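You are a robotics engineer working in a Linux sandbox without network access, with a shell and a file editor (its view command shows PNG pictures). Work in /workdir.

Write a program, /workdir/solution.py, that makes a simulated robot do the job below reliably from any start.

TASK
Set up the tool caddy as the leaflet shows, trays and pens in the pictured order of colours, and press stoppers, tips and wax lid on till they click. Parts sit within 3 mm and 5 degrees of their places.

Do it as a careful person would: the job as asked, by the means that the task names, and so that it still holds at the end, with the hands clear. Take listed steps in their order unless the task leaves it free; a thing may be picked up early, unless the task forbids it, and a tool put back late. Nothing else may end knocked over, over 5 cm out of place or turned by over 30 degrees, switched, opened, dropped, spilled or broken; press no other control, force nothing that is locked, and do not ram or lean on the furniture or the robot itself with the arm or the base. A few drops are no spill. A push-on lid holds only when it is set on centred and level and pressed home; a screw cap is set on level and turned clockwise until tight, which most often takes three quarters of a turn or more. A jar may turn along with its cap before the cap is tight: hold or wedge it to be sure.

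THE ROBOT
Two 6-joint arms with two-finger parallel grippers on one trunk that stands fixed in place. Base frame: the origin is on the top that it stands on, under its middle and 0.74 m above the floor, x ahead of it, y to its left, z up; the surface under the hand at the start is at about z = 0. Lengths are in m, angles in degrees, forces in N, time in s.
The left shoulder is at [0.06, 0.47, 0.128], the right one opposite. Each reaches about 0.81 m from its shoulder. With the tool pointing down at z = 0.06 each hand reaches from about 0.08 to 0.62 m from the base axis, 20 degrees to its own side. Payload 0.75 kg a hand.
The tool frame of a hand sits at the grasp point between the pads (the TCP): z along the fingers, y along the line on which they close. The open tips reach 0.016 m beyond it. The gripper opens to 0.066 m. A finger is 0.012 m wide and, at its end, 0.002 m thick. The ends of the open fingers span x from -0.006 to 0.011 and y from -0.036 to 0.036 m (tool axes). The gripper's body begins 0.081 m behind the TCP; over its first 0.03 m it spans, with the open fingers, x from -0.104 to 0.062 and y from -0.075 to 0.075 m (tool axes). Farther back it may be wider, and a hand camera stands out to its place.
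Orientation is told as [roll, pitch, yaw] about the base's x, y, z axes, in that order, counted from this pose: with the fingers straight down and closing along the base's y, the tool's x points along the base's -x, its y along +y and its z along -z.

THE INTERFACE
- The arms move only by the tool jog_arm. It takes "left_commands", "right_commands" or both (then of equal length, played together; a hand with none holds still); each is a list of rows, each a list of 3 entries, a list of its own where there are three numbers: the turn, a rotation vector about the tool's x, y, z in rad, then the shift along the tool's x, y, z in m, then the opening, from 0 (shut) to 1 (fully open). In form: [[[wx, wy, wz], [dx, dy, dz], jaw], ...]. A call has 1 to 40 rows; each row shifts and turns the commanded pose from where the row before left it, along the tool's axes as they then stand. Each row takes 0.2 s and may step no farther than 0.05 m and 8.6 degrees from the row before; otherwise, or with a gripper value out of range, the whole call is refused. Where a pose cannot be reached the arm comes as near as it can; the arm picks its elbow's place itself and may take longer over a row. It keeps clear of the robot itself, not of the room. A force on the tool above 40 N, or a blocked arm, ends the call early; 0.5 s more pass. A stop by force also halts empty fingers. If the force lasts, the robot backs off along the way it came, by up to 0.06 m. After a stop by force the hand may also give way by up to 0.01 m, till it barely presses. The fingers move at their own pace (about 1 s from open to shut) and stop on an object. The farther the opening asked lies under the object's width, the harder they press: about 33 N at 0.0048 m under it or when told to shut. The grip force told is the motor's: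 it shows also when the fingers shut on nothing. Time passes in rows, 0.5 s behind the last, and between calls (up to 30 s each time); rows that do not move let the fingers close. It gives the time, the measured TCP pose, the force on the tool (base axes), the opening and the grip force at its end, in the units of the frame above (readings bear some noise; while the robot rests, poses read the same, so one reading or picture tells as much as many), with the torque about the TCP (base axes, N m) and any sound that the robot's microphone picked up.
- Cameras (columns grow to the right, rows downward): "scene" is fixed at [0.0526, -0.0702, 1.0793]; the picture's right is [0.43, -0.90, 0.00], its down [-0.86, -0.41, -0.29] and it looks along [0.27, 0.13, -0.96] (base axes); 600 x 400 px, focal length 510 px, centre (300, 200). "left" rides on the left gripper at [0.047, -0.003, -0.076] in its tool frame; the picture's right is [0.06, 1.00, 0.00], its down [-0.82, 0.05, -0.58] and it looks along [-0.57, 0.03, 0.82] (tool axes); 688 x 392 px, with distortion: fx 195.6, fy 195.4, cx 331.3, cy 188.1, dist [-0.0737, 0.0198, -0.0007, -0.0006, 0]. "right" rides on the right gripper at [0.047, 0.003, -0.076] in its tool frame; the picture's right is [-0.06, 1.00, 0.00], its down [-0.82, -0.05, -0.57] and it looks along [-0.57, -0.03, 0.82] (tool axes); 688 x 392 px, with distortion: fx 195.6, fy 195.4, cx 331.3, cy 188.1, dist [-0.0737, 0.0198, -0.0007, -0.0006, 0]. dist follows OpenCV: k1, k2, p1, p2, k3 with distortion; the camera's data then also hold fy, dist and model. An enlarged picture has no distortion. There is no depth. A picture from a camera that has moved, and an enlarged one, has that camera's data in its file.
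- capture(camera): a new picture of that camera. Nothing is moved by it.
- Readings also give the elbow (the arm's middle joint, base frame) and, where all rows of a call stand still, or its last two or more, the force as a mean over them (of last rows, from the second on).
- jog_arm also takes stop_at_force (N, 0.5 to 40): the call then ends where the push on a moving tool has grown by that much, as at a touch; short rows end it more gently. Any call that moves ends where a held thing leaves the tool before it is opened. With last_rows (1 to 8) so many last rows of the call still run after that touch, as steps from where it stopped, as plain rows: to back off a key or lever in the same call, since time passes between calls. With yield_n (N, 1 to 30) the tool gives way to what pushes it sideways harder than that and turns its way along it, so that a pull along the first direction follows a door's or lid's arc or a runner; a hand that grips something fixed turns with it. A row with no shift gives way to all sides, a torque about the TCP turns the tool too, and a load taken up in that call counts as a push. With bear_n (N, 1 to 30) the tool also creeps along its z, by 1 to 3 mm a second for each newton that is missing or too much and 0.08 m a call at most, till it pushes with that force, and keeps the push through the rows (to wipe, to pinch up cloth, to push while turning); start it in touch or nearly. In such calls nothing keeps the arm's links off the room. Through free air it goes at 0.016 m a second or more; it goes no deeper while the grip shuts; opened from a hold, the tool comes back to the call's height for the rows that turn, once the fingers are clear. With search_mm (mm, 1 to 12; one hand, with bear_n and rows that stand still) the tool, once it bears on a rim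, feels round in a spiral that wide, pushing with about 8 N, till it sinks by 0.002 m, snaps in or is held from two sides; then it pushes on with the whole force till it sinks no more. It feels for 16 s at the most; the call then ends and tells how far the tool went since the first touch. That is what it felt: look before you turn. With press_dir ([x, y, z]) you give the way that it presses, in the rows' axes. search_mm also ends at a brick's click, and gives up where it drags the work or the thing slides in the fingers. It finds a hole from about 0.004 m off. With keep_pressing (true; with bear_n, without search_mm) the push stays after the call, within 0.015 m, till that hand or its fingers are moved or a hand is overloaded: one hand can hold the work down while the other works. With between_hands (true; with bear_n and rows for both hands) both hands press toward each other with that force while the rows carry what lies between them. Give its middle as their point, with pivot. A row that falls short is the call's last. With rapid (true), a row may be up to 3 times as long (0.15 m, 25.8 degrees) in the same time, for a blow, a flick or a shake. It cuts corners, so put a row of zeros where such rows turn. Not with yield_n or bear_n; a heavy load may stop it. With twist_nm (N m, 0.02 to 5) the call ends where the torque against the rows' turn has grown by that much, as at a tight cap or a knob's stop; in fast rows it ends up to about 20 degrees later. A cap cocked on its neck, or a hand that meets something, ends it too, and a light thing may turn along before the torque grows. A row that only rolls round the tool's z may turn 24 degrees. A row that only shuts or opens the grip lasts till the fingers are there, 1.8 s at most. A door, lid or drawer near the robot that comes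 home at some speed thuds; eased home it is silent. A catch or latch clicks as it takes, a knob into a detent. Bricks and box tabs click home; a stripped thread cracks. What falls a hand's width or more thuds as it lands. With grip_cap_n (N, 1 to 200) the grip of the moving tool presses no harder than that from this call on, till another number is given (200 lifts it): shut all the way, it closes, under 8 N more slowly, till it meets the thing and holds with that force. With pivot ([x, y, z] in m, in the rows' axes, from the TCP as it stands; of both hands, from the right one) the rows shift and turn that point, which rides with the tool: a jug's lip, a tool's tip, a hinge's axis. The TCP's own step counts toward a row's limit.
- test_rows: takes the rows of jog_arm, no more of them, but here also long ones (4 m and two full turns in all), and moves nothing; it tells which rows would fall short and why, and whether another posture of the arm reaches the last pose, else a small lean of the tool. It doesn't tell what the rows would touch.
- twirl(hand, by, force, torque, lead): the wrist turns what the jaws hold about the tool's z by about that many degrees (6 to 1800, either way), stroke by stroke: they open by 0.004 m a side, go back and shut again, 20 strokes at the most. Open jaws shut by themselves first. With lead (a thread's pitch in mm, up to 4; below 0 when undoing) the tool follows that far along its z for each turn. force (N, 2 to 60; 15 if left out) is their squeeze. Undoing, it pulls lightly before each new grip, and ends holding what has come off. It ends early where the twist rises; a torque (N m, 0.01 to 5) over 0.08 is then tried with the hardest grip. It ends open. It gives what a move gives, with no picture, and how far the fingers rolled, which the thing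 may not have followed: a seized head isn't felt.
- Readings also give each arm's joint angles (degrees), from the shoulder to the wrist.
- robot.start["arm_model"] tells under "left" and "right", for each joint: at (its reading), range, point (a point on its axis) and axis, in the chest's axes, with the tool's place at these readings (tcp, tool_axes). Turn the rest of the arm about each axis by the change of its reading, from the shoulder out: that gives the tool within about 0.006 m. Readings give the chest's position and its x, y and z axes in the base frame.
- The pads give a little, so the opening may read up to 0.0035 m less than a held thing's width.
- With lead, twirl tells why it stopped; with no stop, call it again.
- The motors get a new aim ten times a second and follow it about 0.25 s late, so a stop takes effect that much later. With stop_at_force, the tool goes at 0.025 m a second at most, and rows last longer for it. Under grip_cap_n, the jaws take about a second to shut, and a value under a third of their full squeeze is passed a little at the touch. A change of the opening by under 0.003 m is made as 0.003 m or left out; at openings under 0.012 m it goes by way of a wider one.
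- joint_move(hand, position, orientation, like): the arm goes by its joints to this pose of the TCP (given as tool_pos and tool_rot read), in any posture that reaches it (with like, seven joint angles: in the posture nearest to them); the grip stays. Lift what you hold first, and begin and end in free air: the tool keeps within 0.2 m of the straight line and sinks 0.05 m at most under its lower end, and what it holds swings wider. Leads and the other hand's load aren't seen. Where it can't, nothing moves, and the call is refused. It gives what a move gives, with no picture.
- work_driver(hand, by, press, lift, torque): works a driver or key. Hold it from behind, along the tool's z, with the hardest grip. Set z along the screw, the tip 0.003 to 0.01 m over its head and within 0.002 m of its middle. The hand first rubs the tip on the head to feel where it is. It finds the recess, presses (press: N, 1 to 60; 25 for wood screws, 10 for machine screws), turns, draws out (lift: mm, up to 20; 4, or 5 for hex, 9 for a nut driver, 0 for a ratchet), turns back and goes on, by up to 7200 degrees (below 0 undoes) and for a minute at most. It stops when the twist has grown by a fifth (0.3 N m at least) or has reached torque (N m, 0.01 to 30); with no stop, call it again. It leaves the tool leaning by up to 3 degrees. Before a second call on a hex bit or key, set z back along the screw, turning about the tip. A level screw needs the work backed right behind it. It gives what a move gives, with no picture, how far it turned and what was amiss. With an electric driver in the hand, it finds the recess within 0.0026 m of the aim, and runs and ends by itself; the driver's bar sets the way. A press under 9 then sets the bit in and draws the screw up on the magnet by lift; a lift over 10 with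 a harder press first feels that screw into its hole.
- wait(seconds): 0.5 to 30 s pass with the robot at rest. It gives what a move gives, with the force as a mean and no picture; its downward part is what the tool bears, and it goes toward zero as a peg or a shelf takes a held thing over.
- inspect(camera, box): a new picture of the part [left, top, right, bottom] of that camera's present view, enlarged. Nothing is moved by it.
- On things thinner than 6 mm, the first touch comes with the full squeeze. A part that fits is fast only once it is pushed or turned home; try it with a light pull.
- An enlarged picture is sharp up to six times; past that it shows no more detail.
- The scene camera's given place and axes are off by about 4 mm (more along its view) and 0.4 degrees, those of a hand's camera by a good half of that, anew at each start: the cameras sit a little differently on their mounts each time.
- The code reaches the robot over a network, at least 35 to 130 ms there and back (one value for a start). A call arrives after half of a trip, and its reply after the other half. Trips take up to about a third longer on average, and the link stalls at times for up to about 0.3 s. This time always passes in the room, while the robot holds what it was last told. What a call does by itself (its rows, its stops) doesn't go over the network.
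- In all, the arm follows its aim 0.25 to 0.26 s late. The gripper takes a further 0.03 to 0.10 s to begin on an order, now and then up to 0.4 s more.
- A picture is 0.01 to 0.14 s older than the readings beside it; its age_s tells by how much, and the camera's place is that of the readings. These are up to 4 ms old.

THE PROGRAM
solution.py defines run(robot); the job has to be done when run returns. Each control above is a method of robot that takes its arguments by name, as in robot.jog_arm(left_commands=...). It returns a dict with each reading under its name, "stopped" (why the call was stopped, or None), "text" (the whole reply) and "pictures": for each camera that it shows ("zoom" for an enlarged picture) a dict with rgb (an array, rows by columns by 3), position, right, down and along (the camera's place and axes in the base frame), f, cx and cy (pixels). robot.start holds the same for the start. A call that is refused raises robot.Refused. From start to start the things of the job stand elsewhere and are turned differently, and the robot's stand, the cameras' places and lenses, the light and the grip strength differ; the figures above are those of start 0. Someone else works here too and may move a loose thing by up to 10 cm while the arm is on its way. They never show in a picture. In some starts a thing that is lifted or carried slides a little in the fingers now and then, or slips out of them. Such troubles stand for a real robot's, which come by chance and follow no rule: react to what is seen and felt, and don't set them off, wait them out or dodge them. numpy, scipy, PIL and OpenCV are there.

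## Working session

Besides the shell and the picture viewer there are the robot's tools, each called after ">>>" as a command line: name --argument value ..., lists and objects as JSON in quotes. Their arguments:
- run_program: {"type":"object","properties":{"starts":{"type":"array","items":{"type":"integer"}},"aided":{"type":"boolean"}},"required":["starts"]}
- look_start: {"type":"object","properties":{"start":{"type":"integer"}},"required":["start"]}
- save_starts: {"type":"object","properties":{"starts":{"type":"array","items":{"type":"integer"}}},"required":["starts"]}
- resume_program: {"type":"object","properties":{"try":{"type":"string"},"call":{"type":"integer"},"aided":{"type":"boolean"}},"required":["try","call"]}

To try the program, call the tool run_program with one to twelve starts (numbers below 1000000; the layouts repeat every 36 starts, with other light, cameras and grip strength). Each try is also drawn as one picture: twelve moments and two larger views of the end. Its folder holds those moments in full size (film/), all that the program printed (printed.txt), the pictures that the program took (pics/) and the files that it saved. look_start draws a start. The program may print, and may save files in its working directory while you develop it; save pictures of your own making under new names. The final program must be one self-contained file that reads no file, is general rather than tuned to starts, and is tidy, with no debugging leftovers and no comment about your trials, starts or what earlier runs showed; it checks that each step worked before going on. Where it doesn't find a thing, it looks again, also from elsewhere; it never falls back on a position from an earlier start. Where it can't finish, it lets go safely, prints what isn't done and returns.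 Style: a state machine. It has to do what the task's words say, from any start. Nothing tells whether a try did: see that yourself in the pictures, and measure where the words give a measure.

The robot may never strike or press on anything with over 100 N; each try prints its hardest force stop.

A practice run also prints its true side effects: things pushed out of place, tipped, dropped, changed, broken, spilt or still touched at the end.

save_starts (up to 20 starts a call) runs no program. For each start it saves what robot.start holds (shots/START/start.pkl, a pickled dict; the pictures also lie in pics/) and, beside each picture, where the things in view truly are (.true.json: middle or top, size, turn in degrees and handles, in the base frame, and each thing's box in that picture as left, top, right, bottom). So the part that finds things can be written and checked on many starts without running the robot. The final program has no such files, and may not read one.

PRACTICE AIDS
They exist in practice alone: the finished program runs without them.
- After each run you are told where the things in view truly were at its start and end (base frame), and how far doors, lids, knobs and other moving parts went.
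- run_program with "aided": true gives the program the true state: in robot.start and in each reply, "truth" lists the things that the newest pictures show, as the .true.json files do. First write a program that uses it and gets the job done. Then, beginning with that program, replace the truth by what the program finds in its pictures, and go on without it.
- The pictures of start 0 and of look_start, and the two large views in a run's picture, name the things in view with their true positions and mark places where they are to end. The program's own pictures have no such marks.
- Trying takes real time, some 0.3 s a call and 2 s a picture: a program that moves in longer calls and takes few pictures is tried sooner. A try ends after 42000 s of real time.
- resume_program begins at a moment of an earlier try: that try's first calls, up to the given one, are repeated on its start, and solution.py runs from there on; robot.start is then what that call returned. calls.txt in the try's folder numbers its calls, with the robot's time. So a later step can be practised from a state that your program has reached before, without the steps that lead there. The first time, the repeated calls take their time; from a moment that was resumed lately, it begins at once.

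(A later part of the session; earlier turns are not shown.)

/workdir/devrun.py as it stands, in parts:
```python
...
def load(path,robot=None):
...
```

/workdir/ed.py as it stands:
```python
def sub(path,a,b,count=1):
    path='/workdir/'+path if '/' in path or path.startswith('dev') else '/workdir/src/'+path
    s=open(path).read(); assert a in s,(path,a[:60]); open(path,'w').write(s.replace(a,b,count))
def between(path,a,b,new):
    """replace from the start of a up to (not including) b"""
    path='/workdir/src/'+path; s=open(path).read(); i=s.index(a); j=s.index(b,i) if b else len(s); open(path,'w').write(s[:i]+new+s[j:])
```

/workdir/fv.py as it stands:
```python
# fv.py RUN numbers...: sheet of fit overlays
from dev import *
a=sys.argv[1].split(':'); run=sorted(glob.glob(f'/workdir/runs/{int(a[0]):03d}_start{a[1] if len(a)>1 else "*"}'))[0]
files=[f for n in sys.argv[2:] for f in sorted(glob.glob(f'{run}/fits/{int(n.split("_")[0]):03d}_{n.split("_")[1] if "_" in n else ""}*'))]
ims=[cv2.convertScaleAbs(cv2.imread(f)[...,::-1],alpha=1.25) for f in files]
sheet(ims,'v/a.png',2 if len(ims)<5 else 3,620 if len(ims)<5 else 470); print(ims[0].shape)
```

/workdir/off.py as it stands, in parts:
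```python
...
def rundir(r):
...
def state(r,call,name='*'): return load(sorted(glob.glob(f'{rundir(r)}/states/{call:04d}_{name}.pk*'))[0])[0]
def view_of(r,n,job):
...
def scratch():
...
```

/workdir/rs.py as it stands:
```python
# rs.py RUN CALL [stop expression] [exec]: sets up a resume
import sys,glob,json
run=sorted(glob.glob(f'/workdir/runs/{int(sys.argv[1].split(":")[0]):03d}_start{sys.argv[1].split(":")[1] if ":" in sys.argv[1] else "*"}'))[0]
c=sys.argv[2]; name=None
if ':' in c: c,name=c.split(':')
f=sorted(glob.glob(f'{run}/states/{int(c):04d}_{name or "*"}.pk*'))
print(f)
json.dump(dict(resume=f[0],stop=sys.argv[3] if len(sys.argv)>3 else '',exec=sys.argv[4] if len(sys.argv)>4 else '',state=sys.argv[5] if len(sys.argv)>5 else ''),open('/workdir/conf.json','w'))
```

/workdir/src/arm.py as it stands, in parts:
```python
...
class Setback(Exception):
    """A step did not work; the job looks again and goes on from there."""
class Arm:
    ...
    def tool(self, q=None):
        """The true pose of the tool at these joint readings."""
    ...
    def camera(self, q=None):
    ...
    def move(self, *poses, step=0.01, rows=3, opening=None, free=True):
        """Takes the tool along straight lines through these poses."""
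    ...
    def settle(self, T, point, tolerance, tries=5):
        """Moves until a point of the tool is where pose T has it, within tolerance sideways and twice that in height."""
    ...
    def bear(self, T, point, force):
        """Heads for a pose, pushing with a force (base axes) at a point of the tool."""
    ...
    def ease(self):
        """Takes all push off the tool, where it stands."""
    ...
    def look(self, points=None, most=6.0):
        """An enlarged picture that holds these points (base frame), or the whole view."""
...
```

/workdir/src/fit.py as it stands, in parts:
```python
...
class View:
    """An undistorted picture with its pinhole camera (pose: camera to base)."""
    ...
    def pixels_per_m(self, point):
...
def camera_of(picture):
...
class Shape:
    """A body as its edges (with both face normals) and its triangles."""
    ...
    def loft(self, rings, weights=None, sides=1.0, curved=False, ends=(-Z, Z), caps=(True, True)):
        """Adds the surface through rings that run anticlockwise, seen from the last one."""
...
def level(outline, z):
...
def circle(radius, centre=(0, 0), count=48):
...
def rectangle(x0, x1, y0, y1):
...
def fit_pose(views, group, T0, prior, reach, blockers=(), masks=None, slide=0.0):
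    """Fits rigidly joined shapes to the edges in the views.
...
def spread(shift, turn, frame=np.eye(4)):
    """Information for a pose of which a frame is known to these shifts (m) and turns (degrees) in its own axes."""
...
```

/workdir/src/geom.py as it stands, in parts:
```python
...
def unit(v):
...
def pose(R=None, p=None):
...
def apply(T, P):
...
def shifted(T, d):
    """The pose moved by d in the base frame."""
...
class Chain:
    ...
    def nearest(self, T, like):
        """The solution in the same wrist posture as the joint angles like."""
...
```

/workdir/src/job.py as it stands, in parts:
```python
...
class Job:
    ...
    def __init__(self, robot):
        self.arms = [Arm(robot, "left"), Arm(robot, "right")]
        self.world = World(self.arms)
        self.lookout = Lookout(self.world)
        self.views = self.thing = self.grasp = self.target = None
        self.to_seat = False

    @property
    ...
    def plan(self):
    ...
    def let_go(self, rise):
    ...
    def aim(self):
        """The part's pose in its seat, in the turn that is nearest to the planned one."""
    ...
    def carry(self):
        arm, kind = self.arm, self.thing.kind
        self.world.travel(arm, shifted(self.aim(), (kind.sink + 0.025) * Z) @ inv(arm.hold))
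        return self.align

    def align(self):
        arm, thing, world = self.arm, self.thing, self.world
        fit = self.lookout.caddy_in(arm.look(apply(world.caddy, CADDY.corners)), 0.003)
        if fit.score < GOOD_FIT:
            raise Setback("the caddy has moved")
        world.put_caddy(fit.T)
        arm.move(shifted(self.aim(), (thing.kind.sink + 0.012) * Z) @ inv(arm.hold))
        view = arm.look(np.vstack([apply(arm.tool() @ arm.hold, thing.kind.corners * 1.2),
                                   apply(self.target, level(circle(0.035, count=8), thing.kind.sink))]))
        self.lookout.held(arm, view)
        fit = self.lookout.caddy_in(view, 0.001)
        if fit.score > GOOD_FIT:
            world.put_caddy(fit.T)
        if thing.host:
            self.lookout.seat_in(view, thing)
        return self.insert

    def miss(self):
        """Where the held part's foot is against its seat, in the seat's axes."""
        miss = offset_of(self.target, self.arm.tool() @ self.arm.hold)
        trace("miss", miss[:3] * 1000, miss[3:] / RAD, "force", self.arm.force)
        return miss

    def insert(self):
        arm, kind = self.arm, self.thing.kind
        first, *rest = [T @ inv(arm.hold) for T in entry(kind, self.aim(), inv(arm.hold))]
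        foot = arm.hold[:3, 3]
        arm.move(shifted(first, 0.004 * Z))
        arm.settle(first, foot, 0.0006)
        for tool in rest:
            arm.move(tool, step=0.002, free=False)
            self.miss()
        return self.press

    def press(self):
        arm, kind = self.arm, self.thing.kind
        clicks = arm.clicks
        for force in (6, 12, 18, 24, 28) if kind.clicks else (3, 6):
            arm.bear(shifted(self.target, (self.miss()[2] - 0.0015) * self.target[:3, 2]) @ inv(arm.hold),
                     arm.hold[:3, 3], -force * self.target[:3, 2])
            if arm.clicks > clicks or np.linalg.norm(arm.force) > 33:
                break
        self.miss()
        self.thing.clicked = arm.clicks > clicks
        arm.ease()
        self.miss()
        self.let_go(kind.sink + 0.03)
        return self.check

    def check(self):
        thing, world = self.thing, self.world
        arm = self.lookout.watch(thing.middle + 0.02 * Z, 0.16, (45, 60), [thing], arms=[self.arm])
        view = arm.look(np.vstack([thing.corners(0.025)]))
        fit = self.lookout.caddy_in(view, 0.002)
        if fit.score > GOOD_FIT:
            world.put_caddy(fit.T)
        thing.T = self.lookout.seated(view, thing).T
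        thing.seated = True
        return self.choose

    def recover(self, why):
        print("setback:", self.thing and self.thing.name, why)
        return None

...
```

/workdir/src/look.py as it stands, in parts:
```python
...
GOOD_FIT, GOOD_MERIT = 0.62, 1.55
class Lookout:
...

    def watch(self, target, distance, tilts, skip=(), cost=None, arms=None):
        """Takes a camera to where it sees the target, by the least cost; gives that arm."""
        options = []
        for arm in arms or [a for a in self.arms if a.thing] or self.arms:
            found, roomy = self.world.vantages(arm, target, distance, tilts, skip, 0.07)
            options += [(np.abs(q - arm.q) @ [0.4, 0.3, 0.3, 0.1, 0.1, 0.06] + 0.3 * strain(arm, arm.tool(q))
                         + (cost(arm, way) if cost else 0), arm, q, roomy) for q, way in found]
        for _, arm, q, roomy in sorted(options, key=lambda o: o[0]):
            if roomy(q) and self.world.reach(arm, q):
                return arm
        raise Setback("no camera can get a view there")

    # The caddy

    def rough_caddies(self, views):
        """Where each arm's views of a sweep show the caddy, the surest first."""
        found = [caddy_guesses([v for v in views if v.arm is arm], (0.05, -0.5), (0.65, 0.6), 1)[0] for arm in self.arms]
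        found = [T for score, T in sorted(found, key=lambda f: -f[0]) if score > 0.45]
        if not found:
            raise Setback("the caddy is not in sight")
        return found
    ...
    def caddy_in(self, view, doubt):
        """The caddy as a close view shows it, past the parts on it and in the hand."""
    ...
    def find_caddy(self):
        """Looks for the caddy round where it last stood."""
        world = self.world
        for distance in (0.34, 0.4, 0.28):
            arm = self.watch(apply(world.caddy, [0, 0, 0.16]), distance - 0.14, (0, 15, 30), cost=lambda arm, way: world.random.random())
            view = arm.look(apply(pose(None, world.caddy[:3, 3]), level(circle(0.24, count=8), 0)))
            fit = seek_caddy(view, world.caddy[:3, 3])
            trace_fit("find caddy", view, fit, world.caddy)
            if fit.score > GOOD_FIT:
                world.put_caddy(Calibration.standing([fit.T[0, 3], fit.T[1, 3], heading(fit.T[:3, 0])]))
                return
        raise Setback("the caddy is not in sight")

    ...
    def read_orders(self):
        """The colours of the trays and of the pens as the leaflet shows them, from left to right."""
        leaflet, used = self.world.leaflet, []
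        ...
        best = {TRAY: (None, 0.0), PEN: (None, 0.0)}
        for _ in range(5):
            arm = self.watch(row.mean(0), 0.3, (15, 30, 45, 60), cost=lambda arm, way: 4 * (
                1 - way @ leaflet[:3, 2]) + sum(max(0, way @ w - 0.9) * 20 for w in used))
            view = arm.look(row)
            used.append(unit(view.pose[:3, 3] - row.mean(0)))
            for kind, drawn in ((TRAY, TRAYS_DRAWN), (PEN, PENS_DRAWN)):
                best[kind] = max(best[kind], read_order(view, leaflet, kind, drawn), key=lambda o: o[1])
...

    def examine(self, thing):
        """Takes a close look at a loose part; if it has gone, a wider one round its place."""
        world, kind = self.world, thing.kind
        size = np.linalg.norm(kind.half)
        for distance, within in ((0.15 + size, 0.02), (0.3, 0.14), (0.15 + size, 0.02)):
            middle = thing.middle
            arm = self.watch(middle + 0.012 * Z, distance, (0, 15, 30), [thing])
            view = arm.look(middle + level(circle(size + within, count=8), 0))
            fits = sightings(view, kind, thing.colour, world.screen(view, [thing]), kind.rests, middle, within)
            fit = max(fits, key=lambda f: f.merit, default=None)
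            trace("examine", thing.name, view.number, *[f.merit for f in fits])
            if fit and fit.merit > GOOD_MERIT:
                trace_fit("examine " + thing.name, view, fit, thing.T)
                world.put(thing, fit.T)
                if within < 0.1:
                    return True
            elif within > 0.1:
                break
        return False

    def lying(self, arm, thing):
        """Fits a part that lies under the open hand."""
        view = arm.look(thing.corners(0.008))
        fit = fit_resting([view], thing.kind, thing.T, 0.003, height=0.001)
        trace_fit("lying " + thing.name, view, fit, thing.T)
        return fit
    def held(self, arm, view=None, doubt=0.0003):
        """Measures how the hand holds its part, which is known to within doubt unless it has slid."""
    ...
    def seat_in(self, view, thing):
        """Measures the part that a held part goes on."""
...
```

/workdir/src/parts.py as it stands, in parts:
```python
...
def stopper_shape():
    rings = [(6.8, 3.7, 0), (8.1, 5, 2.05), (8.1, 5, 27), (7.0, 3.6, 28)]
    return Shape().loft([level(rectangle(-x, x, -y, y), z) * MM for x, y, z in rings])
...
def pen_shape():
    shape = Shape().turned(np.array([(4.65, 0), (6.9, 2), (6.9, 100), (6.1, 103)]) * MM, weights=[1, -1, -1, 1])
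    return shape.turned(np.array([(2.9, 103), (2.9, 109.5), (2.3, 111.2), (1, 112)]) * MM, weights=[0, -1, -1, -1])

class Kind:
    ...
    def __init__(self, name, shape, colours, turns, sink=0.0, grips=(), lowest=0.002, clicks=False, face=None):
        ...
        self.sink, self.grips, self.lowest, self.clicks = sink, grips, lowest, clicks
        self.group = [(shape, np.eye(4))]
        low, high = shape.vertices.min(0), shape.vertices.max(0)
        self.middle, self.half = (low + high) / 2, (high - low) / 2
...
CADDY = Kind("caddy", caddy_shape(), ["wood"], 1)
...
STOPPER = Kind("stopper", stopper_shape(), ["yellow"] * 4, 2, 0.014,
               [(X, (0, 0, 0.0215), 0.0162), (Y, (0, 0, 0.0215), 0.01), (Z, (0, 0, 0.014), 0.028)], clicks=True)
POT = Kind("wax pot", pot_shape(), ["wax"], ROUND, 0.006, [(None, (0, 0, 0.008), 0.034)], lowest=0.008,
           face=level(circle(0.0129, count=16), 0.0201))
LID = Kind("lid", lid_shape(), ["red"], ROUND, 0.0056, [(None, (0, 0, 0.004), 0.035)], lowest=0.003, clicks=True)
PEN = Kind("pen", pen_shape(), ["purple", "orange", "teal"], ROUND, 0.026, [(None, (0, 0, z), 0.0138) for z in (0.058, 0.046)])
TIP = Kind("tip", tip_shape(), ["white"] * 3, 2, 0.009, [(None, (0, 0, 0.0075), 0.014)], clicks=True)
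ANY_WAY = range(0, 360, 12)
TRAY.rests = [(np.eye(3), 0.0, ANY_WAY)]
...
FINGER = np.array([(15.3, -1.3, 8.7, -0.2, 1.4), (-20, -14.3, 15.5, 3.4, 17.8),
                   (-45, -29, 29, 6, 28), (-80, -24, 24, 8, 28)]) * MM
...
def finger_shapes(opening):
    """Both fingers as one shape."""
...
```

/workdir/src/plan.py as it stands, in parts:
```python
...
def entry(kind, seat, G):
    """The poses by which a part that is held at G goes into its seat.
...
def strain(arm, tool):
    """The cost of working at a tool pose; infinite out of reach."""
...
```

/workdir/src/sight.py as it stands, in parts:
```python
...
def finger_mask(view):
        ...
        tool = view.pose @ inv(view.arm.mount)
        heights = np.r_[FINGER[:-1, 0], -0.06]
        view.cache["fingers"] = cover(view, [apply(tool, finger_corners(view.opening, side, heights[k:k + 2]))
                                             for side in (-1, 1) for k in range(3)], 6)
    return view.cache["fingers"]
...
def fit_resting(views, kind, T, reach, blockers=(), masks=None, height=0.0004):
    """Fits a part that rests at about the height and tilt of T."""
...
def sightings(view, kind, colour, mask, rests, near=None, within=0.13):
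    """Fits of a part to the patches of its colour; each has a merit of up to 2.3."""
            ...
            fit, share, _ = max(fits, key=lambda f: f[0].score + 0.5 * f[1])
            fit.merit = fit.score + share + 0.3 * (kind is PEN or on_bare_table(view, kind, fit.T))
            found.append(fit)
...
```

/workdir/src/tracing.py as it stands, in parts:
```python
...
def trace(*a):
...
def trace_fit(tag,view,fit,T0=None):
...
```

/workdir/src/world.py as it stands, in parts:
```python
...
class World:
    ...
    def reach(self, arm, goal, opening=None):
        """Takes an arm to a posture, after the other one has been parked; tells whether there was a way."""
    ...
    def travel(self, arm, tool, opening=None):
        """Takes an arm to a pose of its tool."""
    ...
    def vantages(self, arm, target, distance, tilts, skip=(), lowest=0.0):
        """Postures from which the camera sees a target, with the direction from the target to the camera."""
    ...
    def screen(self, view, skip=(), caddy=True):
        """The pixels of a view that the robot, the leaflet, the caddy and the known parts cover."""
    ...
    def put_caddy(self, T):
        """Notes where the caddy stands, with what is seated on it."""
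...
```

View /workdir/v/a.png

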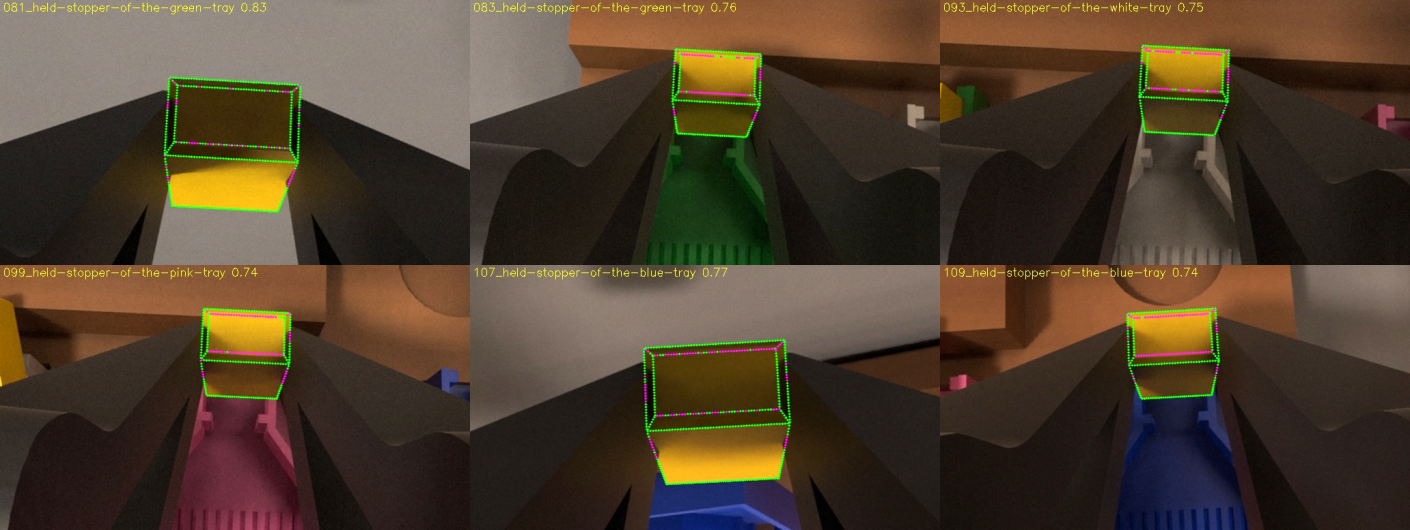

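```bash
cd /workdir && cat > t10.py <<'EOF'
from off import *
pics=sorted(glob.glob(rundir(22)+'/pics/*.png')); D=[]
def V(n,a):
    f=pics[n-75]; p=json.load(open(f[:-3]+'json')); p['rgb']=cv2.imread(f)[...,::-1]; q=a.chain.nearest(camera_of(p)@inv(a.drawn_mount),a.q)
    v=View(p,a.camera(q)); v.arm,v.q,v.opening,v.number=a,q,a.width,n; return v
for call,ns in ((258,(81,83)),(305,(91,93)),(338,(97,99)),(385,(107,109))):
    job=state(22,call); a=job.arm
    for n in ns: v=V(n,a); D.append((v,a.tool(v.q)@a.hold,[(finger_shapes(v.opening+0.003),a.tool(v.q))]))
for call,n in ((251,79),(281,85),(298,89),(377,105),(362,101),(329,95)):
    job=state(22,call,'plan'); 
    for a in job.arms:
        if np.abs(a.q-a.parking).max()>0.1: D.append((V(n,a),job.thing.T,[]))
def score(p):
    rings=[(p[0],p[1],0),(p[6],p[7],p[2]),(p[6],p[7],p[3]),(p[4],p[5],28)]
    S=Shape().loft([level(rectangle(-x,x,-y,y),z)*MM for x,y,z in rings])
    return np.array([fit_pose([v],[(S,np.eye(4))],T,spread(0.001,1.5),0.001,b).score for v,T,b in D])
p=np.array([6.8,3.7,2.05,27,7.0,3.6,8.1,5.0]); print(score(p))
for k in (5,4,3,1,0,2,6,7,5,3):
    c=[(score(p+d*np.eye(8)[k]).mean(),d) for d in (-0.4,-0.2,0,0.2,0.4)]; print(k,[round(s,3) for s,d in c]); p[k]+=max(c)[1]
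print(p,score(p))
EOF
python t10.py
```

```text
[0.8236 0.7502 0.8047 0.7543 0.825  0.7465 0.7691 0.7354 0.9678 0.9562 0.8961 0.9128 0.9552 0.971 ]
5 [np.float64(0.857), np.float64(0.857), np.float64(0.848), np.float64(0.878), np.float64(0.917)]
4 [np.float64(0.881), np.float64(0.884), np.float64(0.917), np.float64(0.921), np.float64(0.88)]
3 [np.float64(0.886), np.float64(0.911), np.float64(0.921), np.float64(0.919), np.float64(0.9)]
1 [np.float64(0.922), np.float64(0.921), np.float64(0.921), np.float64(0.92), np.float64(0.918)]
0 [np.float64(0.92), np.float64(0.921), np.float64(0.922), np.float64(0.92), np.float64(0.917)]
2 [np.float64(0.906), np.float64(0.919), np.float64(0.922), np.float64(0.915), np.float64(0.902)]
6 [np.float64(0.813), np.float64(0.883), np.float64(0.922), np.float64(0.884), np.float64(0.818)]
7 [np.float64(0.86), np.float64(0.848), np.float64(0.922), np.float64(0.89), np.float64(0.824)]
5 [np.float64(0.849), np.float64(0.87), np.float64(0.922), np.float64(0.888), np.float64(0.884)]
3 [np.float64(0.887), np.float64(0.912), np.float64(0.922), np.float64(0.918), np.float64(0.898)]
[ 6.8   3.3   2.05 27.    7.2   4.    8.1   5.  ] [0.8996 0.9142 0.9045 0.9178 0.8846 0.9246 0.8861 0.9156 0.9725 0.9566 0.8753 0.9217 0.9614 0.9691]
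```

```bash
cd /workdir && python - <<'EOF'
from ed import *
sub('parts.py','(8.1, 5, 27), (7.0, 3.6, 28)]','(8.1, 5, 27), (7.15, 4, 28)]')
between('job.py','    def insert(self):','    def check(self):','''    def insert(self):
        arm, kind = self.arm, self.thing.kind
        first, *rest = [T @ inv(arm.hold) for T in entry(kind, self.aim(), inv(arm.hold))]
        self.clicks = arm.clicks
        arm.move(shifted(first, 0.004 * Z))
        arm.settle(first, arm.hold[:3, 3], kind.slack)
        for tool in rest:
            arm.move(tool, step=0.003, free=False)
            self.miss()
        return self.press

    def push(self, force):
        """Pushes the held part on along its seat's axis; gives how far it still has to go."""
        axis = self.target[:3, 2]
        self.arm.bear(shifted(self.target, (self.miss()[2] - 0.0015) * axis) @ inv(self.arm.hold),
                      self.arm.hold[:3, 3], -force * axis)
        return self.miss()[2]

    def press(self):
        arm, thing = self.arm, self.thing
        for force in (5, 10, 15, 20, 25, 29) if thing.kind.clicks else (4,):
            if arm.clicks > self.clicks or np.linalg.norm(arm.force) > 33:
                break
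            left = self.push(force)
            if force >= 10 and left > thing.kind.sink - 0.001:
                break
        thing.clicked = arm.clicks > self.clicks
        home = thing.clicked if thing.kind.clicks else left < 0.003
        arm.ease()
        if not home:
            arm.move(shifted(self.target, (thing.kind.sink + 0.025) * Z) @ inv(arm.hold))
            self.tries += 1
            if self.tries > 2:
                raise Setback("it doesn't go home")
            return self.align
        self.miss()
        self.let_go(thing.kind.sink + 0.03)
        return self.check

''')
sub('job.py','''        arm, kind = self.arm, self.thing.kind
        self.world.travel(arm, shifted(self.aim()''','''        arm, kind, self.tries = self.arm, self.thing.kind, 0
        self.world.travel(arm, shifted(self.aim()''')
sub('job.py','        self.to_seat = False\n','        self.to_seat, self.tries, self.clicks = False, 0, 0\n')
sub('parts.py','ANY_WAY = range','TRAY.slack, STOPPER.slack, POT.slack, LID.slack, PEN.slack, TIP.slack = 0.001, 0.0006, 0.0008, 0.0005, 0.001, 0.001\nANY_WAY = range')
EOF
python rs.py 22 403:locate "state==job.locate and job.thing.kind is PEN" "
for t in job.world.things:
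    if t.kind is STOPPER: t.seat=STOPPER_SEAT"; sed -n 403,404p runs/022_start0/calls.txt
```

```text
['/workdir/runs/022_start0/states/0403_locate.pkl']
403 686.0 s inspect
```

>>> resume_program --try "022_start0" --call 403

```text
start 0: the program ran to its end; ended at 766 s after 57 calls; force stops 0; side effects: none; picture: runs/023_start0/film.png
truly, at the start (base frame, m): tool caddy middle [0.334, 0.005, 0.017], turned -91.0 degrees; spouted tray middle [0.258, 0.269, 0.009], turned 154.0 degrees; spouted tray middle [0.12, 0.113, 0.009], turned -9.0 degrees; spouted tray middle [0.379, 0.41, 0.009], turned 52.0 degrees; spouted tray middle [0.469, 0.205, 0.009], turned 5.0 degrees; resin pen middle [0.252, -0.351, 0.019], turned -80.0 degrees; resin pen middle [0.236, -0.255, 0.019], turned -80.0 degrees; resin pen middle [0.244, -0.304, 0.019], turned -80.0 degrees; wax pot middle [0.193, -0.163, 0.011], turned 42.0 degrees; spout stopper middle [0.385, 0.303, 0.005], turned 79.0 degrees; spout stopper middle [0.155, 0.299, 0.005], turned -133.0 degrees; spout stopper middle [0.546, 0.283, 0.005], turned -39.0 degrees; spout stopper middle [0.395, 0.175, 0.005], turned 30.0 degrees; placer tip middle [0.362, -0.171, 0.007], turned 131.0 degrees; placer tip middle [0.355, -0.292, 0.007], turned -114.0 degrees; placer tip middle [0.359, -0.443, 0.007], turned 107.0 degrees
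truly, at the end (base frame, m): tool caddy middle [0.387, 0.0, 0.017], turned -96.0 degrees; spouted tray middle [0.372, 0.098, 0.021], turned -96.0 degrees; spouted tray middle [0.364, 0.035, 0.021], turned -96.0 degrees; spouted tray middle [0.357, -0.028, 0.021], turned -96.0 degrees; spouted tray middle [0.351, -0.093, 0.021], turned -96.0 degrees; resin pen middle [0.252, -0.351, 0.019], turned -80.0 degrees; resin pen middle [0.236, -0.255, 0.019], turned -80.0 degrees; resin pen middle [0.244, -0.304, 0.019], turned -80.0 degrees; wax pot middle [0.435, -0.101, 0.023], turned 142.0 degrees; spout stopper middle [0.4, -0.028, 0.036], turned 87.0 degrees; spout stopper middle [0.409, 0.094, 0.029], turned 83.0 degrees; spout stopper middle [0.406, 0.03, 0.035], turned 94.0 degrees; spout stopper middle [0.388, -0.097, 0.029], turned 84.0 degrees; placer tip middle [0.362, -0.171, 0.007], turned 131.0 degrees; placer tip middle [0.355, -0.292, 0.007], turned -114.0 degrees; placer tip middle [0.359, -0.443, 0.007], turned 107.0 degrees
```

```bash
cd /workdir && cat > tr.sh <<'EOF'
#!/bin/bash
# tr.sh RUN[:start] [grep -v pattern]
r=${1%%:*}; s=${1#*:}; [ "$s" = "$1" ] && s='*'
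cat /workdir/runs/$(printf %03d $r)_start$s/trace.txt | sed 's/-of-the-/-/; s/ of the / /; s/^    \. / /' | uniq | grep -vE "${2:-^\$}" | cut -c1-${3:-140}
EOF
chmod +x tr.sh; ./tr.sh 23
```

```text
[403 t=686 cpu=0] locate wax pot
 examine wax pot 111 2.19
 fit 111_examine-wax-pot 0.94 [0.8 -1.2 0.6][-1.1 0.2 1.4]
[405 t=688 cpu=0] plan 
 plan right True [0.0 -0.0 -1.0] [0.0 0.0 -1.0]
[405 t=688 cpu=1] pick 
 fit 112_lying-wax-pot 0.92 [0.5 0.8 0.5][0.0 0.1 -0.8]
 settle [0.6 -0.0 -0.1]
 width 32.50 32.70
 fit 113_held-wax-pot 0.89 [0.2 0.1 0.1][0.1 0.0 0.0]
[412 t=698 cpu=1] carry 
[413 t=703 cpu=1] align 
 fit 114_caddy 0.94 [0.0 -0.1 -0.2][-0.1 -0.4 -0.1]
 fit 115_held-wax-pot 0.93 [-0.1 -0.0 -0.1][-0.1 0.2 -0.0]
 fit 115_caddy 0.97 [-0.2 -0.1 -0.1][0.1 0.2 0.1]
[416 t=704 cpu=1] insert wax pot
 settle [0.2 0.6 1.2]
 settle [-0.1 -0.1 -0.4]
 miss [1.0 -4.1 8.3] [-14.5 -5.2 0.1] force [2.5 2.0 3.4]
 miss [-0.2 -0.3 5.5] [-12.4 -4.5 0.1] force [-6.9 -6.9 0.1]
 miss [-0.2 0.2 1.3] [-0.1 0.1 -0.0] force [-9.7 -7.8 0.5]
[422 t=714 cpu=2] press 
 miss [-0.2 0.2 1.3] [-0.1 0.1 -0.0] force [-9.7 -7.8 0.5]
 miss [0.5 -0.8 1.2] [-0.1 -0.1 -0.0] force [0.2 0.0 10.7]
 miss [0.5 -0.8 1.2] [-0.1 -0.1 -0.0] force [6.5 5.8 5.7]
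[426 t=719 cpu=2] check wax pot
 fit 116_caddy 0.82 [0.0 0.2 0.3][0.0 0.1 0.0]
 fit 116_seated-wax-pot 0.93 [0.5 0.4 1.1][-0.1 -0.1 -164.8]
[428 t=722 cpu=2] choose 
[428 t=722 cpu=2] locate lid wax pot
 examine lid wax pot 117 2.06
 fit 117_examine-lid-wax-pot 0.84 [-1.3 -0.8 -0.4][-4.5 3.1 6.6]
[430 t=724 cpu=2] plan 
 plan right True [0.0 -0.0 -1.0] [0.0 -0.0 -1.0]
[430 t=724 cpu=2] pick 
 fit 118_lying-lid-wax-pot 0.74 [0.2 0.5 -0.3][0.1 0.1 -1.4]
 settle [0.8 -1.4 -0.6]
 settle [0.1 -0.4 -0.9]
 width 34.00 33.20
 fit 119_held-lid-wax-pot 0.83 [-0.7 -0.4 0.5][-0.1 -0.0 0.6]
 fit 119_slid-lid-wax-pot 0.83 [-0.7 -0.4 0.5][-0.1 -0.0 0.6]
[438 t=734 cpu=2] carry 
[439 t=737 cpu=2] align 
 fit 120_caddy 0.93 [0.5 0.4 0.4][0.2 0.0 -0.1]
 fit 121_held-lid-wax-pot 0.84 [0.0 -0.0 0.2][-0.1 -0.1 0.1]
 fit 121_slid-lid-wax-pot 0.84 [0.0 -0.0 0.2][-0.1 -0.1 0.2]
 fit 121_caddy 0.97 [-0.2 0.0 -0.2][-0.2 0.0 0.1]
 fit 121_host-wax-pot 0.92 [0.0 -0.0 0.3][-0.1 0.3 -0.0]
[442 t=739 cpu=3] insert lid wax pot
 settle [0.1 0.3 -1.6]
 settle [0.8 -0.3 -0.6]
 settle [0.4 -1.4 1.1]
 settle [-0.1 -0.7 -0.2]
 settle [0.6 2.2 1.5]
 miss [0.8 0.1 4.6] [0.1 -0.1 0.0] force [0.4 1.3 2.6]
 miss [0.7 0.4 3.9] [0.1 -0.1 0.0] force [-3.0 -3.4 1.4]
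[450 t=750 cpu=3] press 
 miss [0.7 0.4 3.9] [0.1 -0.1 0.0] force [-3.0 -3.4 1.4]
 miss [-0.1 -1.1 0.6] [-0.1 0.1 -0.0] force [-2.4 -2.4 5.8]
 miss [0.3 -0.7 0.5] [0.0 -0.2 0.0] force [-5.1 -4.6 9.3]
 miss [0.2 0.1 0.3] [0.2 0.0 0.1] force [-3.3 -1.8 15.1]
 miss [0.4 0.1 0.2] [0.2 -0.1 0.1] force [1.7 2.0 19.0]
 >> heard: snap
 miss [0.1 -0.3 -1.0] [0.0 -0.1 -0.3] force [-2.0 -2.4 20.4]
 miss [-0.1 -0.3 -0.8] [0.1 -0.1 -0.4] force [-3.5 -3.7 1.4]
[458 t=762 cpu=3] check lid wax pot
 fit 122_caddy 0.91 [-0.3 -0.8 -0.4][0.0 -0.0 -0.0]
 fit 122_seated-lid-wax-pot 0.89 [0.3 -0.2 -0.9][0.0 -1.2 -150.1]
[460 t=766 cpu=3] choose 
[460 t=766 cpu=3] locate purple pen
```

```bash
cd /workdir && python rs.py 23 460:locate ""
```

```text
['/workdir/runs/023_start0/states/0460_locate.pkl']
```

>>> resume_program --try "023_start0" --call 460

```text
start 0: the program ran to its end; ended at 837 s after 46 calls; force stops 0; side effects: caddy pen purple is still touched; picture: runs/024_start0/film.png
truly, at the start (base frame, m): tool caddy middle [0.334, 0.005, 0.017], turned -91.0 degrees; spouted tray middle [0.258, 0.269, 0.009], turned 154.0 degrees; spouted tray middle [0.12, 0.113, 0.009], turned -9.0 degrees; spouted tray middle [0.379, 0.41, 0.009], turned 52.0 degrees; spouted tray middle [0.469, 0.205, 0.009], turned 5.0 degrees; resin pen middle [0.252, -0.351, 0.019], turned -80.0 degrees; resin pen middle [0.236, -0.255, 0.019], turned -80.0 degrees; resin pen middle [0.244, -0.304, 0.019], turned -80.0 degrees; wax pot middle [0.193, -0.163, 0.011], turned 42.0 degrees; spout stopper middle [0.385, 0.303, 0.005], turned 79.0 degrees; spout stopper middle [0.155, 0.299, 0.005], turned -133.0 degrees; spout stopper middle [0.546, 0.283, 0.005], turned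 -39.0 degrees; spout stopper middle [0.395, 0.175, 0.005], turned 30.0 degrees; placer tip middle [0.362, -0.171, 0.007], turned 131.0 degrees; placer tip middle [0.355, -0.292, 0.007], turned -114.0 degrees; placer tip middle [0.359, -0.443, 0.007], turned 107.0 degrees
truly, at the end (base frame, m): tool caddy middle [0.387, 0.0, 0.017], turned -96.0 degrees; spouted tray middle [0.372, 0.098, 0.021], turned -96.0 degrees; spouted tray middle [0.364, 0.035, 0.021], turned -96.0 degrees; spouted tray middle [0.357, -0.028, 0.021], turned -96.0 degrees; spouted tray middle [0.351, -0.093, 0.021], turned -96.0 degrees; resin pen middle [0.456, 0.088, 0.108], turned 3.0 degrees; resin pen middle [0.236, -0.255, 0.019], turned -80.0 degrees; resin pen middle [0.244, -0.304, 0.019], turned -80.0 degrees; spout stopper middle [0.4, -0.028, 0.036], turned 87.0 degrees; spout stopper middle [0.409, 0.094, 0.029], turned 83.0 degrees; spout stopper middle [0.406, 0.03, 0.035], turned 94.0 degrees; spout stopper middle [0.388, -0.097, 0.029], turned 84.0 degrees; placer tip middle [0.362, -0.171, 0.007], turned 131.0 degrees; placer tip middle [0.359, -0.443, 0.007], turned 107.0 degrees; wax pot lid middle [0.435, -0.101, 0.033], turned 80.0 degrees; leaflet middle [0.62, -0.033, 0.133], turned -92.0 degrees
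setback: purple pen it doesn't go home
```

```bash
cd /workdir && ./tr.sh 24 "settle|choose|pick|carry|align|plan $|slid" | head -130
```

```text
[460 t=766 cpu=0] locate purple pen
 examine purple pen 123 2.01
 fit 123_examine-purple-pen 0.92 [-103.0 -16.9 0.9][-1.6 -0.3 -179.6]
 plan right True [-0.6 0.0 -0.8] [0.8 0.0 -0.6]
 fit 124_lying-purple-pen 0.94 [0.8 0.5 -0.2][0.2 -1.2 -0.1]
 width 12.50 32.80
 fit 125_held-purple-pen 0.84 [-1.7 0.1 -0.3][-0.1 0.8 0.2]
 fit 126_caddy 0.85 [0.6 1.0 0.4][0.1 -0.2 -0.0]
 fit 127_held-purple-pen 0.80 [-0.1 0.1 -0.6][-0.2 0.1 -0.1]
 fit 127_caddy 0.00 [0.0 0.0 0.0][0.0 0.0 0.0]
[475 t=794 cpu=1] insert purple pen
 miss [-0.5 -0.2 24.3] [-0.1 0.1 -0.0] force [1.9 0.7 3.2]
 miss [-0.2 -2.2 10.0] [-0.9 0.1 -0.1] force [2.2 1.6 8.3]
[483 t=807 cpu=1] press 
 miss [-0.2 -2.2 10.0] [-0.9 0.1 -0.1] force [2.2 1.6 8.3]
 miss [-0.1 -0.8 10.0] [-0.3 -0.1 -0.3] force [-5.5 -4.8 5.5]
 fit 128_caddy 0.86 [-0.1 0.4 -0.1][0.3 -0.1 0.0]
 fit 129_held-purple-pen 0.79 [-0.1 0.1 -0.4][-0.1 0.1 -0.1]
 fit 129_caddy 0.00 [0.0 0.0 0.0][0.0 0.0 0.0]
[489 t=813 cpu=1] insert purple pen
 miss [-0.3 0.2 23.2] [0.0 -0.1 -0.1] force [1.8 1.5 2.6]
 miss [-0.5 -1.3 9.2] [-0.6 -0.0 -0.2] force [-0.2 -1.0 6.2]
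[493 t=820 cpu=2] press 
 miss [-0.5 -1.3 9.2] [-0.6 -0.0 -0.2] force [-0.2 -1.0 6.2]
 miss [-0.1 -0.5 9.3] [-0.2 -0.1 -0.0] force [-6.5 -5.6 4.7]
 fit 130_caddy 0.85 [0.0 -0.0 0.5][-0.1 0.1 0.0]
 fit 131_held-purple-pen 0.79 [-0.0 0.0 -0.1][-0.1 0.0 -0.1]
 fit 131_caddy 0.00 [0.0 0.0 0.0][0.0 0.0 0.0]
[499 t=826 cpu=2] insert purple pen
 miss [1.2 -1.2 23.2] [-0.2 -0.5 0.0] force [1.5 1.0 2.7]
 miss [-0.7 -2.2 8.9] [-0.7 -0.0 -0.1] force [0.8 -0.5 6.6]
[503 t=832 cpu=2] press 
 miss [-0.7 -2.2 8.9] [-0.7 -0.0 -0.1] force [0.8 -0.5 6.6]
 miss [-0.1 -1.1 9.1] [0.1 0.3 0.2] force [-2.7 -2.0 -1.5]
    SETBACK it doesn't go home at press:186 call 506
```

```bash
cd /workdir && python fv.py 24 123 125_held 126 127_held
```

```text
(389, 688, 3)
```

View /workdir/v/a.png

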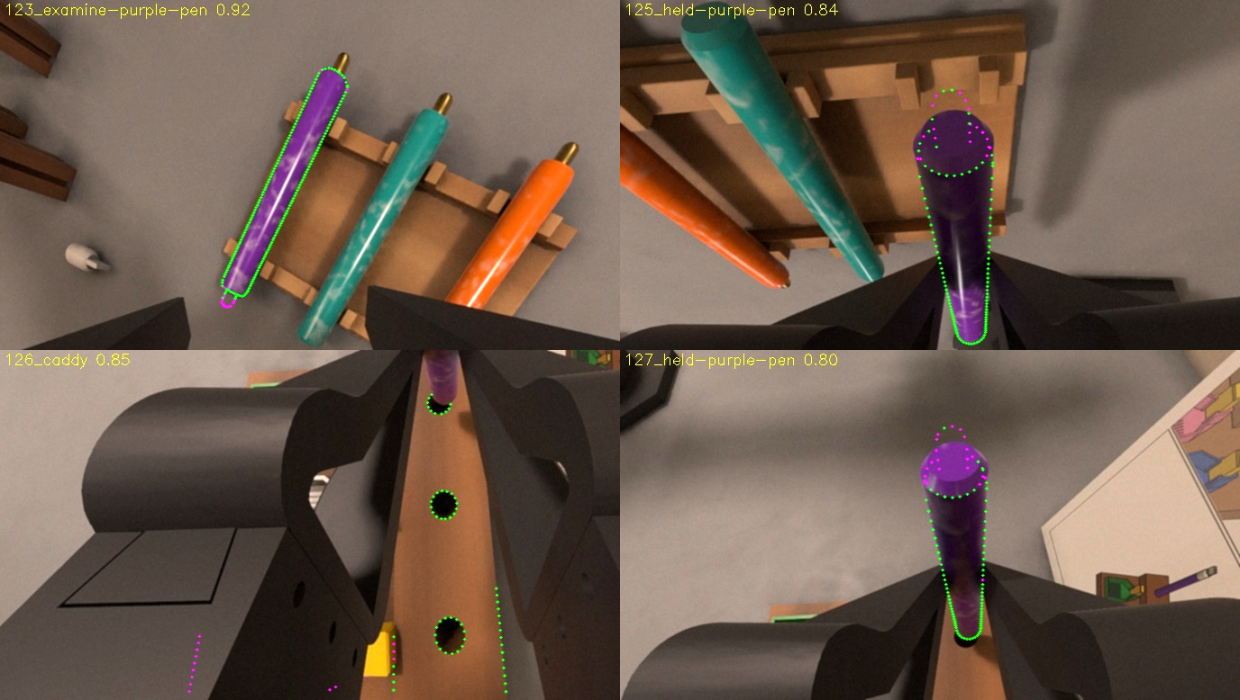

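```bash
cd /workdir && python - <<'EOF'
from ed import *
sub('parts.py','[(None, (0, 0, z), 0.0138) for z in (0.058, 0.046)])','[(None, (0, 0, z), 0.0138) for z in (0.058, 0.046)],\n           face=np.vstack([level(circle(0.0069, count=12), z) for z in (0.001, 0.102)]))')
sub('parts.py','ANY_WAY = range','PEN.twin, STOPPER.twin = pose(ry(math.pi), [0, 0, 0.103]), pose(ry(math.pi), [0, 0, 0.028])\nANY_WAY = range')
sub('parts.py',"        self.group = [(shape, np.eye(4))]\n","        self.group, self.twin = [(shape, np.eye(4))], None\n")
sub('sight.py','heights = np.r_[FINGER[:-1, 0], -0.06]','heights = np.r_[FINGER[:-1, 0], -0.06, -0.08]')
sub('sight.py','for side in (-1, 1) for k in range(3)], 6)','for side in (-1, 1) for k in range(4)], 6)')
EOF
cat > t11.py <<'EOF'
from off import *
pics=sorted(glob.glob(rundir(22)+'/pics/*.png')); scratch()
def V(n,a):
    f=pics[n-75]; p=json.load(open(f[:-3]+'json')); p['rgb']=cv2.imread(f)[...,::-1]; q=a.chain.nearest(camera_of(p)@inv(a.drawn_mount),a.q)
    v=View(p,a.camera(q)); v.arm,v.q,v.opening,v.number=a,q,a.width,n; return v
def both(v,kind,T):
    a,b=[fit_resting([v],kind,S,0.002) for S in (T,T@kind.twin)]; print(v.number,kind.name,round(a.score,3),round(b.score,3),round(v.pixels_per_m(T[:3,3])/1000,1))
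for call,n,m in ((251,79,80),(281,85,86),(298,89,90),(377,105,106),(362,101,102),(329,95,96)):
    job=state(22,call,'plan')
    for a in job.arms:
        if np.abs(a.q-a.parking).max()>0.1: both(V(n,a),STOPPER,job.thing.T)
    job=state(22,call,'pick'); a=job.arm; a.width=0.032; both(V(m,a),STOPPER,job.thing.T)
job=load(sorted(glob.glob(rundir(24)+'/states/*plan.pkl'))[0])[0]
for n in (123,124): both(view_of(24,n,job),PEN,job.thing.T)
v=view_of(24,123,job); th=job.thing
for f in sightings(v,PEN,'purple',job.world.screen(v,[th]),PEN.rests): print(f.score,f.merit,f.T[:3,3])
EOF
python t11.py
```

```text
79 stopper 0.967 0.746 4.7
80 stopper 0.966 0.858 6.3
85 stopper 0.954 0.78 5.0
86 stopper 0.897 0.757 7.5
89 stopper 0.876 0.757 5.0
90 stopper 0.969 0.858 6.2
105 stopper 0.915 0.787 5.2
106 stopper 0.97 0.777 6.0
101 stopper 0.958 0.784 4.5
102 stopper 0.943 0.802 7.6
95 stopper 0.969 0.791 4.7
96 stopper 0.96 0.883 6.2
123 pen 0.921 0.969 2.6
124 pen 0.94 0.943 2.6
0.97230960985623 2.064649352039915 [ 0.3097 -0.3426  0.0189]
```

```bash
cd /workdir && python - <<'EOF'
from ed import *
sub('parts.py','weights=[0, -1, -1, -1])','weights=[0, -2, -2, -2])')
sub('sight.py','''            fit.merit = fit.score''','''            lead = 1.0
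            if kind.twin is not None:
                twin = fit_resting([view], kind, fit.T @ kind.twin, 0.002, masks=[mask])
                lead, fit = abs(fit.score - twin.score), max(fit, twin, key=lambda f: f.score)
            fit.lead = lead
            fit.merit = fit.score''')
between('look.py','    def examine(self','    def lying','''    def examine(self, thing):
        """Takes close looks at a loose part till its pose is plain; if it has gone, a wider one round its place."""
        world, kind = self.world, thing.kind
        size, close, used = np.linalg.norm(kind.half), True, []
        for _ in range(5):
            distance, within = (0.15 + size, 0.02) if close else (0.3, 0.14)
            middle = thing.middle
            arm = self.watch(middle + 0.012 * Z, distance, (0, 15, 30), [thing], used=used)
            view = arm.look(middle + level(circle(size + within, count=8), 0))
            fits = sightings(view, kind, thing.colour, world.screen(view, [thing]), kind.rests, middle, within)
            fit = max(fits, key=lambda f: f.merit, default=None)
            trace("examine", thing.name, view.number, *[f"{f.merit:.2f}/{f.lead:.2f}" for f in fits])
            if fit and fit.merit > GOOD_MERIT:
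                trace_fit("examine " + thing.name, view, fit, thing.T)
                world.put(thing, fit.T)
                if close and fit.lead > 0.035 and fit.score > 0.7:
                    return True
                close = True
            elif close:
                close = False
            else:
                break
        return False

''')
between('look.py','    def watch(self','    # The caddy','''    def watch(self, target, distance, tilts, skip=(), facing=None, used=None, arms=None):
        """Takes a camera to where it sees the target, and gives that arm.

        It prefers a short way, a view against facing, and one unlike those in used, to which it is added.
        """
        options = []
        for arm in arms or [a for a in self.arms if a.thing] or self.arms:
            found, roomy = self.world.vantages(arm, target, distance, tilts, skip, 0.07)
            for q, way in found:
                cost = np.abs(q - arm.q) @ [0.4, 0.3, 0.3, 0.1, 0.1, 0.06] + 0.3 * strain(arm, arm.tool(q))
                cost += sum(max(0, way @ other - 0.9) * 20 for other in used or ())
                options.append((cost if facing is None else cost - 4 * way @ facing, arm, q, way, roomy))
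        for _, arm, q, way, roomy in sorted(options, key=lambda o: o[0]):
            if roomy(q) and self.world.reach(arm, q):
                if used is not None:
                    used.append(way)
                return arm
        raise Setback("no camera can get a view there")

''')
sub('look.py','''(15, 30, 45, 60), cost=lambda arm, way: 4 * (
                1 - way @ leaflet[:3, 2]) + sum(max(0, way @ w - 0.9) * 20 for w in used))
            view = arm.look(row)
            used.append(unit(view.pose[:3, 3] - row.mean(0)))
''','''(15, 30, 45, 60), facing=leaflet[:3, 2], used=used)
            view = arm.look(row)
''')
sub('look.py','''        world = self.world
        for distance in (0.34, 0.4, 0.28):
            arm = self.watch(apply(world.caddy, [0, 0, 0.16]), distance - 0.14, (0, 15, 30), cost=lambda arm, way: world.random.random())''','''        world, used = self.world, []
        for distance in (0.34, 0.4, 0.28):
            arm = self.watch(apply(world.caddy, [0, 0, 0.04]), distance, (0, 15, 30), used=used)''')
between('job.py','    def align(self):','    def miss(self)','''    def align(self):
        arm, thing, world = self.arm, self.thing, self.world
        fit = self.lookout.caddy_in(arm.look(apply(world.caddy, CADDY.corners)), 0.003)
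        if fit.score < GOOD_FIT:
            raise Setback("the caddy has moved")
        world.put_caddy(fit.T)
        view = arm.look(apply(self.aim(), level(circle(0.045, count=8), thing.kind.sink)))
        fit = self.lookout.caddy_in(view, 0.001)
        if fit.score > GOOD_FIT:
            world.put_caddy(fit.T)
        if thing.host:
            self.lookout.seat_in(view, thing)
        self.lookout.held(arm)
        return self.insert

''')
EOF
python rs.py 23 460:locate ""
```

```text
['/workdir/runs/023_start0/states/0460_locate.pkl']
```

>>> resume_program --try "023_start0" --call 460

```text
start 0: the program ran to its end; ended at 825 s after 43 calls; force stops 0; side effects: caddy pen purple is still touched; picture: runs/025_start0/film.png
truly, at the start (base frame, m): tool caddy middle [0.334, 0.005, 0.017], turned -91.0 degrees; spouted tray middle [0.258, 0.269, 0.009], turned 154.0 degrees; spouted tray middle [0.12, 0.113, 0.009], turned -9.0 degrees; spouted tray middle [0.379, 0.41, 0.009], turned 52.0 degrees; spouted tray middle [0.469, 0.205, 0.009], turned 5.0 degrees; resin pen middle [0.252, -0.351, 0.019], turned -80.0 degrees; resin pen middle [0.236, -0.255, 0.019], turned -80.0 degrees; resin pen middle [0.244, -0.304, 0.019], turned -80.0 degrees; wax pot middle [0.193, -0.163, 0.011], turned 42.0 degrees; spout stopper middle [0.385, 0.303, 0.005], turned 79.0 degrees; spout stopper middle [0.155, 0.299, 0.005], turned -133.0 degrees; spout stopper middle [0.546, 0.283, 0.005], turned -39.0 degrees; spout stopper middle [0.395, 0.175, 0.005], turned 30.0 degrees; placer tip middle [0.362, -0.171, 0.007], turned 131.0 degrees; placer tip middle [0.355, -0.292, 0.007], turned -114.0 degrees; placer tip middle [0.359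, -0.443, 0.007], turned 107.0 degrees
truly, at the end (base frame, m): tool caddy middle [0.387, 0.0, 0.017], turned -96.0 degrees; spouted tray middle [0.372, 0.098, 0.021], turned -96.0 degrees; spouted tray middle [0.364, 0.035, 0.021], turned -96.0 degrees; spouted tray middle [0.357, -0.028, 0.021], turned -96.0 degrees; spouted tray middle [0.351, -0.093, 0.021], turned -96.0 degrees; resin pen middle [0.456, 0.09, 0.114], turned 91.0 degrees; resin pen middle [0.236, -0.255, 0.019], turned -80.0 degrees; resin pen middle [0.244, -0.304, 0.019], turned -80.0 degrees; wax pot middle [0.435, -0.101, 0.023], turned 142.0 degrees; spout stopper middle [0.4, -0.028, 0.036], turned 87.0 degrees; spout stopper middle [0.409, 0.094, 0.029], turned 83.0 degrees; spout stopper middle [0.406, 0.03, 0.035], turned 94.0 degrees; spout stopper middle [0.388, -0.097, 0.029], turned 84.0 degrees; placer tip middle [0.362, -0.171, 0.007], turned 131.0 degrees; placer tip middle [0.355, -0.292, 0.007], turned -114.0 degrees; placer tip middle [0.359, -0.443, 0.007], turned 107.0 degrees
setback: purple pen it doesn't go home
```

```bash
cd /workdir && ./tr.sh 25 "settle|choose|pick|carry|align|plan $|slid|width|press|check" | head -130
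```

```text
[460 t=766 cpu=0] locate purple pen
 examine purple pen 123 2.05/0.06
 fit 123_examine-purple-pen 0.96 [-1.3 0.1 0.6][0.1 -1.2 0.5]
 plan right True [-0.5 -0.0 -0.9] [0.9 -0.0 -0.5]
 fit 124_lying-purple-pen 0.89 [-1.2 0.4 2.2][-0.0 0.0 -0.2]
 fit 125_held-purple-pen 0.86 [0.8 0.4 -0.7][0.6 -0.2 0.2]
 fit 126_caddy 0.92 [-0.7 0.3 4.1][0.7 0.7 0.2]
 fit 127_caddy 0.86 [1.0 -0.0 -2.8][-0.9 -0.6 -0.2]
 fit 128_held-purple-pen 0.82 [-0.3 0.1 -0.2][-0.0 0.4 -0.1]
[475 t=788 cpu=1] insert purple pen
 miss [0.6 -0.6 26.2] [-0.3 0.1 0.3] force [1.0 3.9 4.9]
 miss [0.7 -0.9 5.6] [-0.4 0.1 0.3] force [0.2 4.9 6.7]
 miss [0.7 -0.9 5.6] [-0.4 0.1 0.3] force [0.2 4.9 6.7]
 miss [0.5 -1.6 5.5] [-0.7 -0.0 0.2] force [1.4 5.0 9.7]
 fit 129_caddy 0.90 [-0.7 -0.0 2.3][0.4 0.5 0.3]
 fit 130_caddy 0.87 [0.9 0.0 -2.1][-0.5 -0.7 -0.2]
 fit 131_held-purple-pen 0.87 [-0.4 0.5 -0.6][0.4 0.6 0.0]
[486 t=801 cpu=1] insert purple pen
 miss [0.7 -0.5 25.3] [-0.3 -0.2 0.0] force [0.8 1.0 2.2]
 miss [-0.2 -0.7 4.8] [-0.1 0.0 0.2] force [-0.2 3.1 4.4]
 miss [-0.2 -0.7 4.8] [-0.1 0.0 0.2] force [-0.2 3.1 4.4]
 miss [0.1 -1.1 4.8] [-0.2 -0.1 -0.2] force [-2.6 -8.2 5.2]
 fit 132_caddy 0.93 [-0.9 -0.2 2.3][0.5 0.6 0.2]
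 fit 133_caddy 0.88 [0.9 0.1 -2.2][-0.5 -0.5 -0.2]
 fit 134_held-purple-pen 0.92 [-1.5 -0.0 -0.3][0.0 0.9 -0.0]
[496 t=813 cpu=1] insert purple pen
 miss [0.1 -0.8 20.2] [-0.3 0.2 0.0] force [-1.6 -2.6 1.8]
 miss [0.4 -1.5 4.8] [-0.3 -0.1 0.0] force [-0.2 3.1 3.1]
 miss [0.4 -1.5 4.8] [-0.3 -0.1 0.0] force [-0.2 3.1 3.1]
 miss [-0.5 0.5 4.7] [-0.1 -0.1 -0.2] force [3.2 6.9 0.9]
```

```bash
cd /workdir && python fv.py 25 124 126 127 128_held
```

```text
(389, 688, 3)
```

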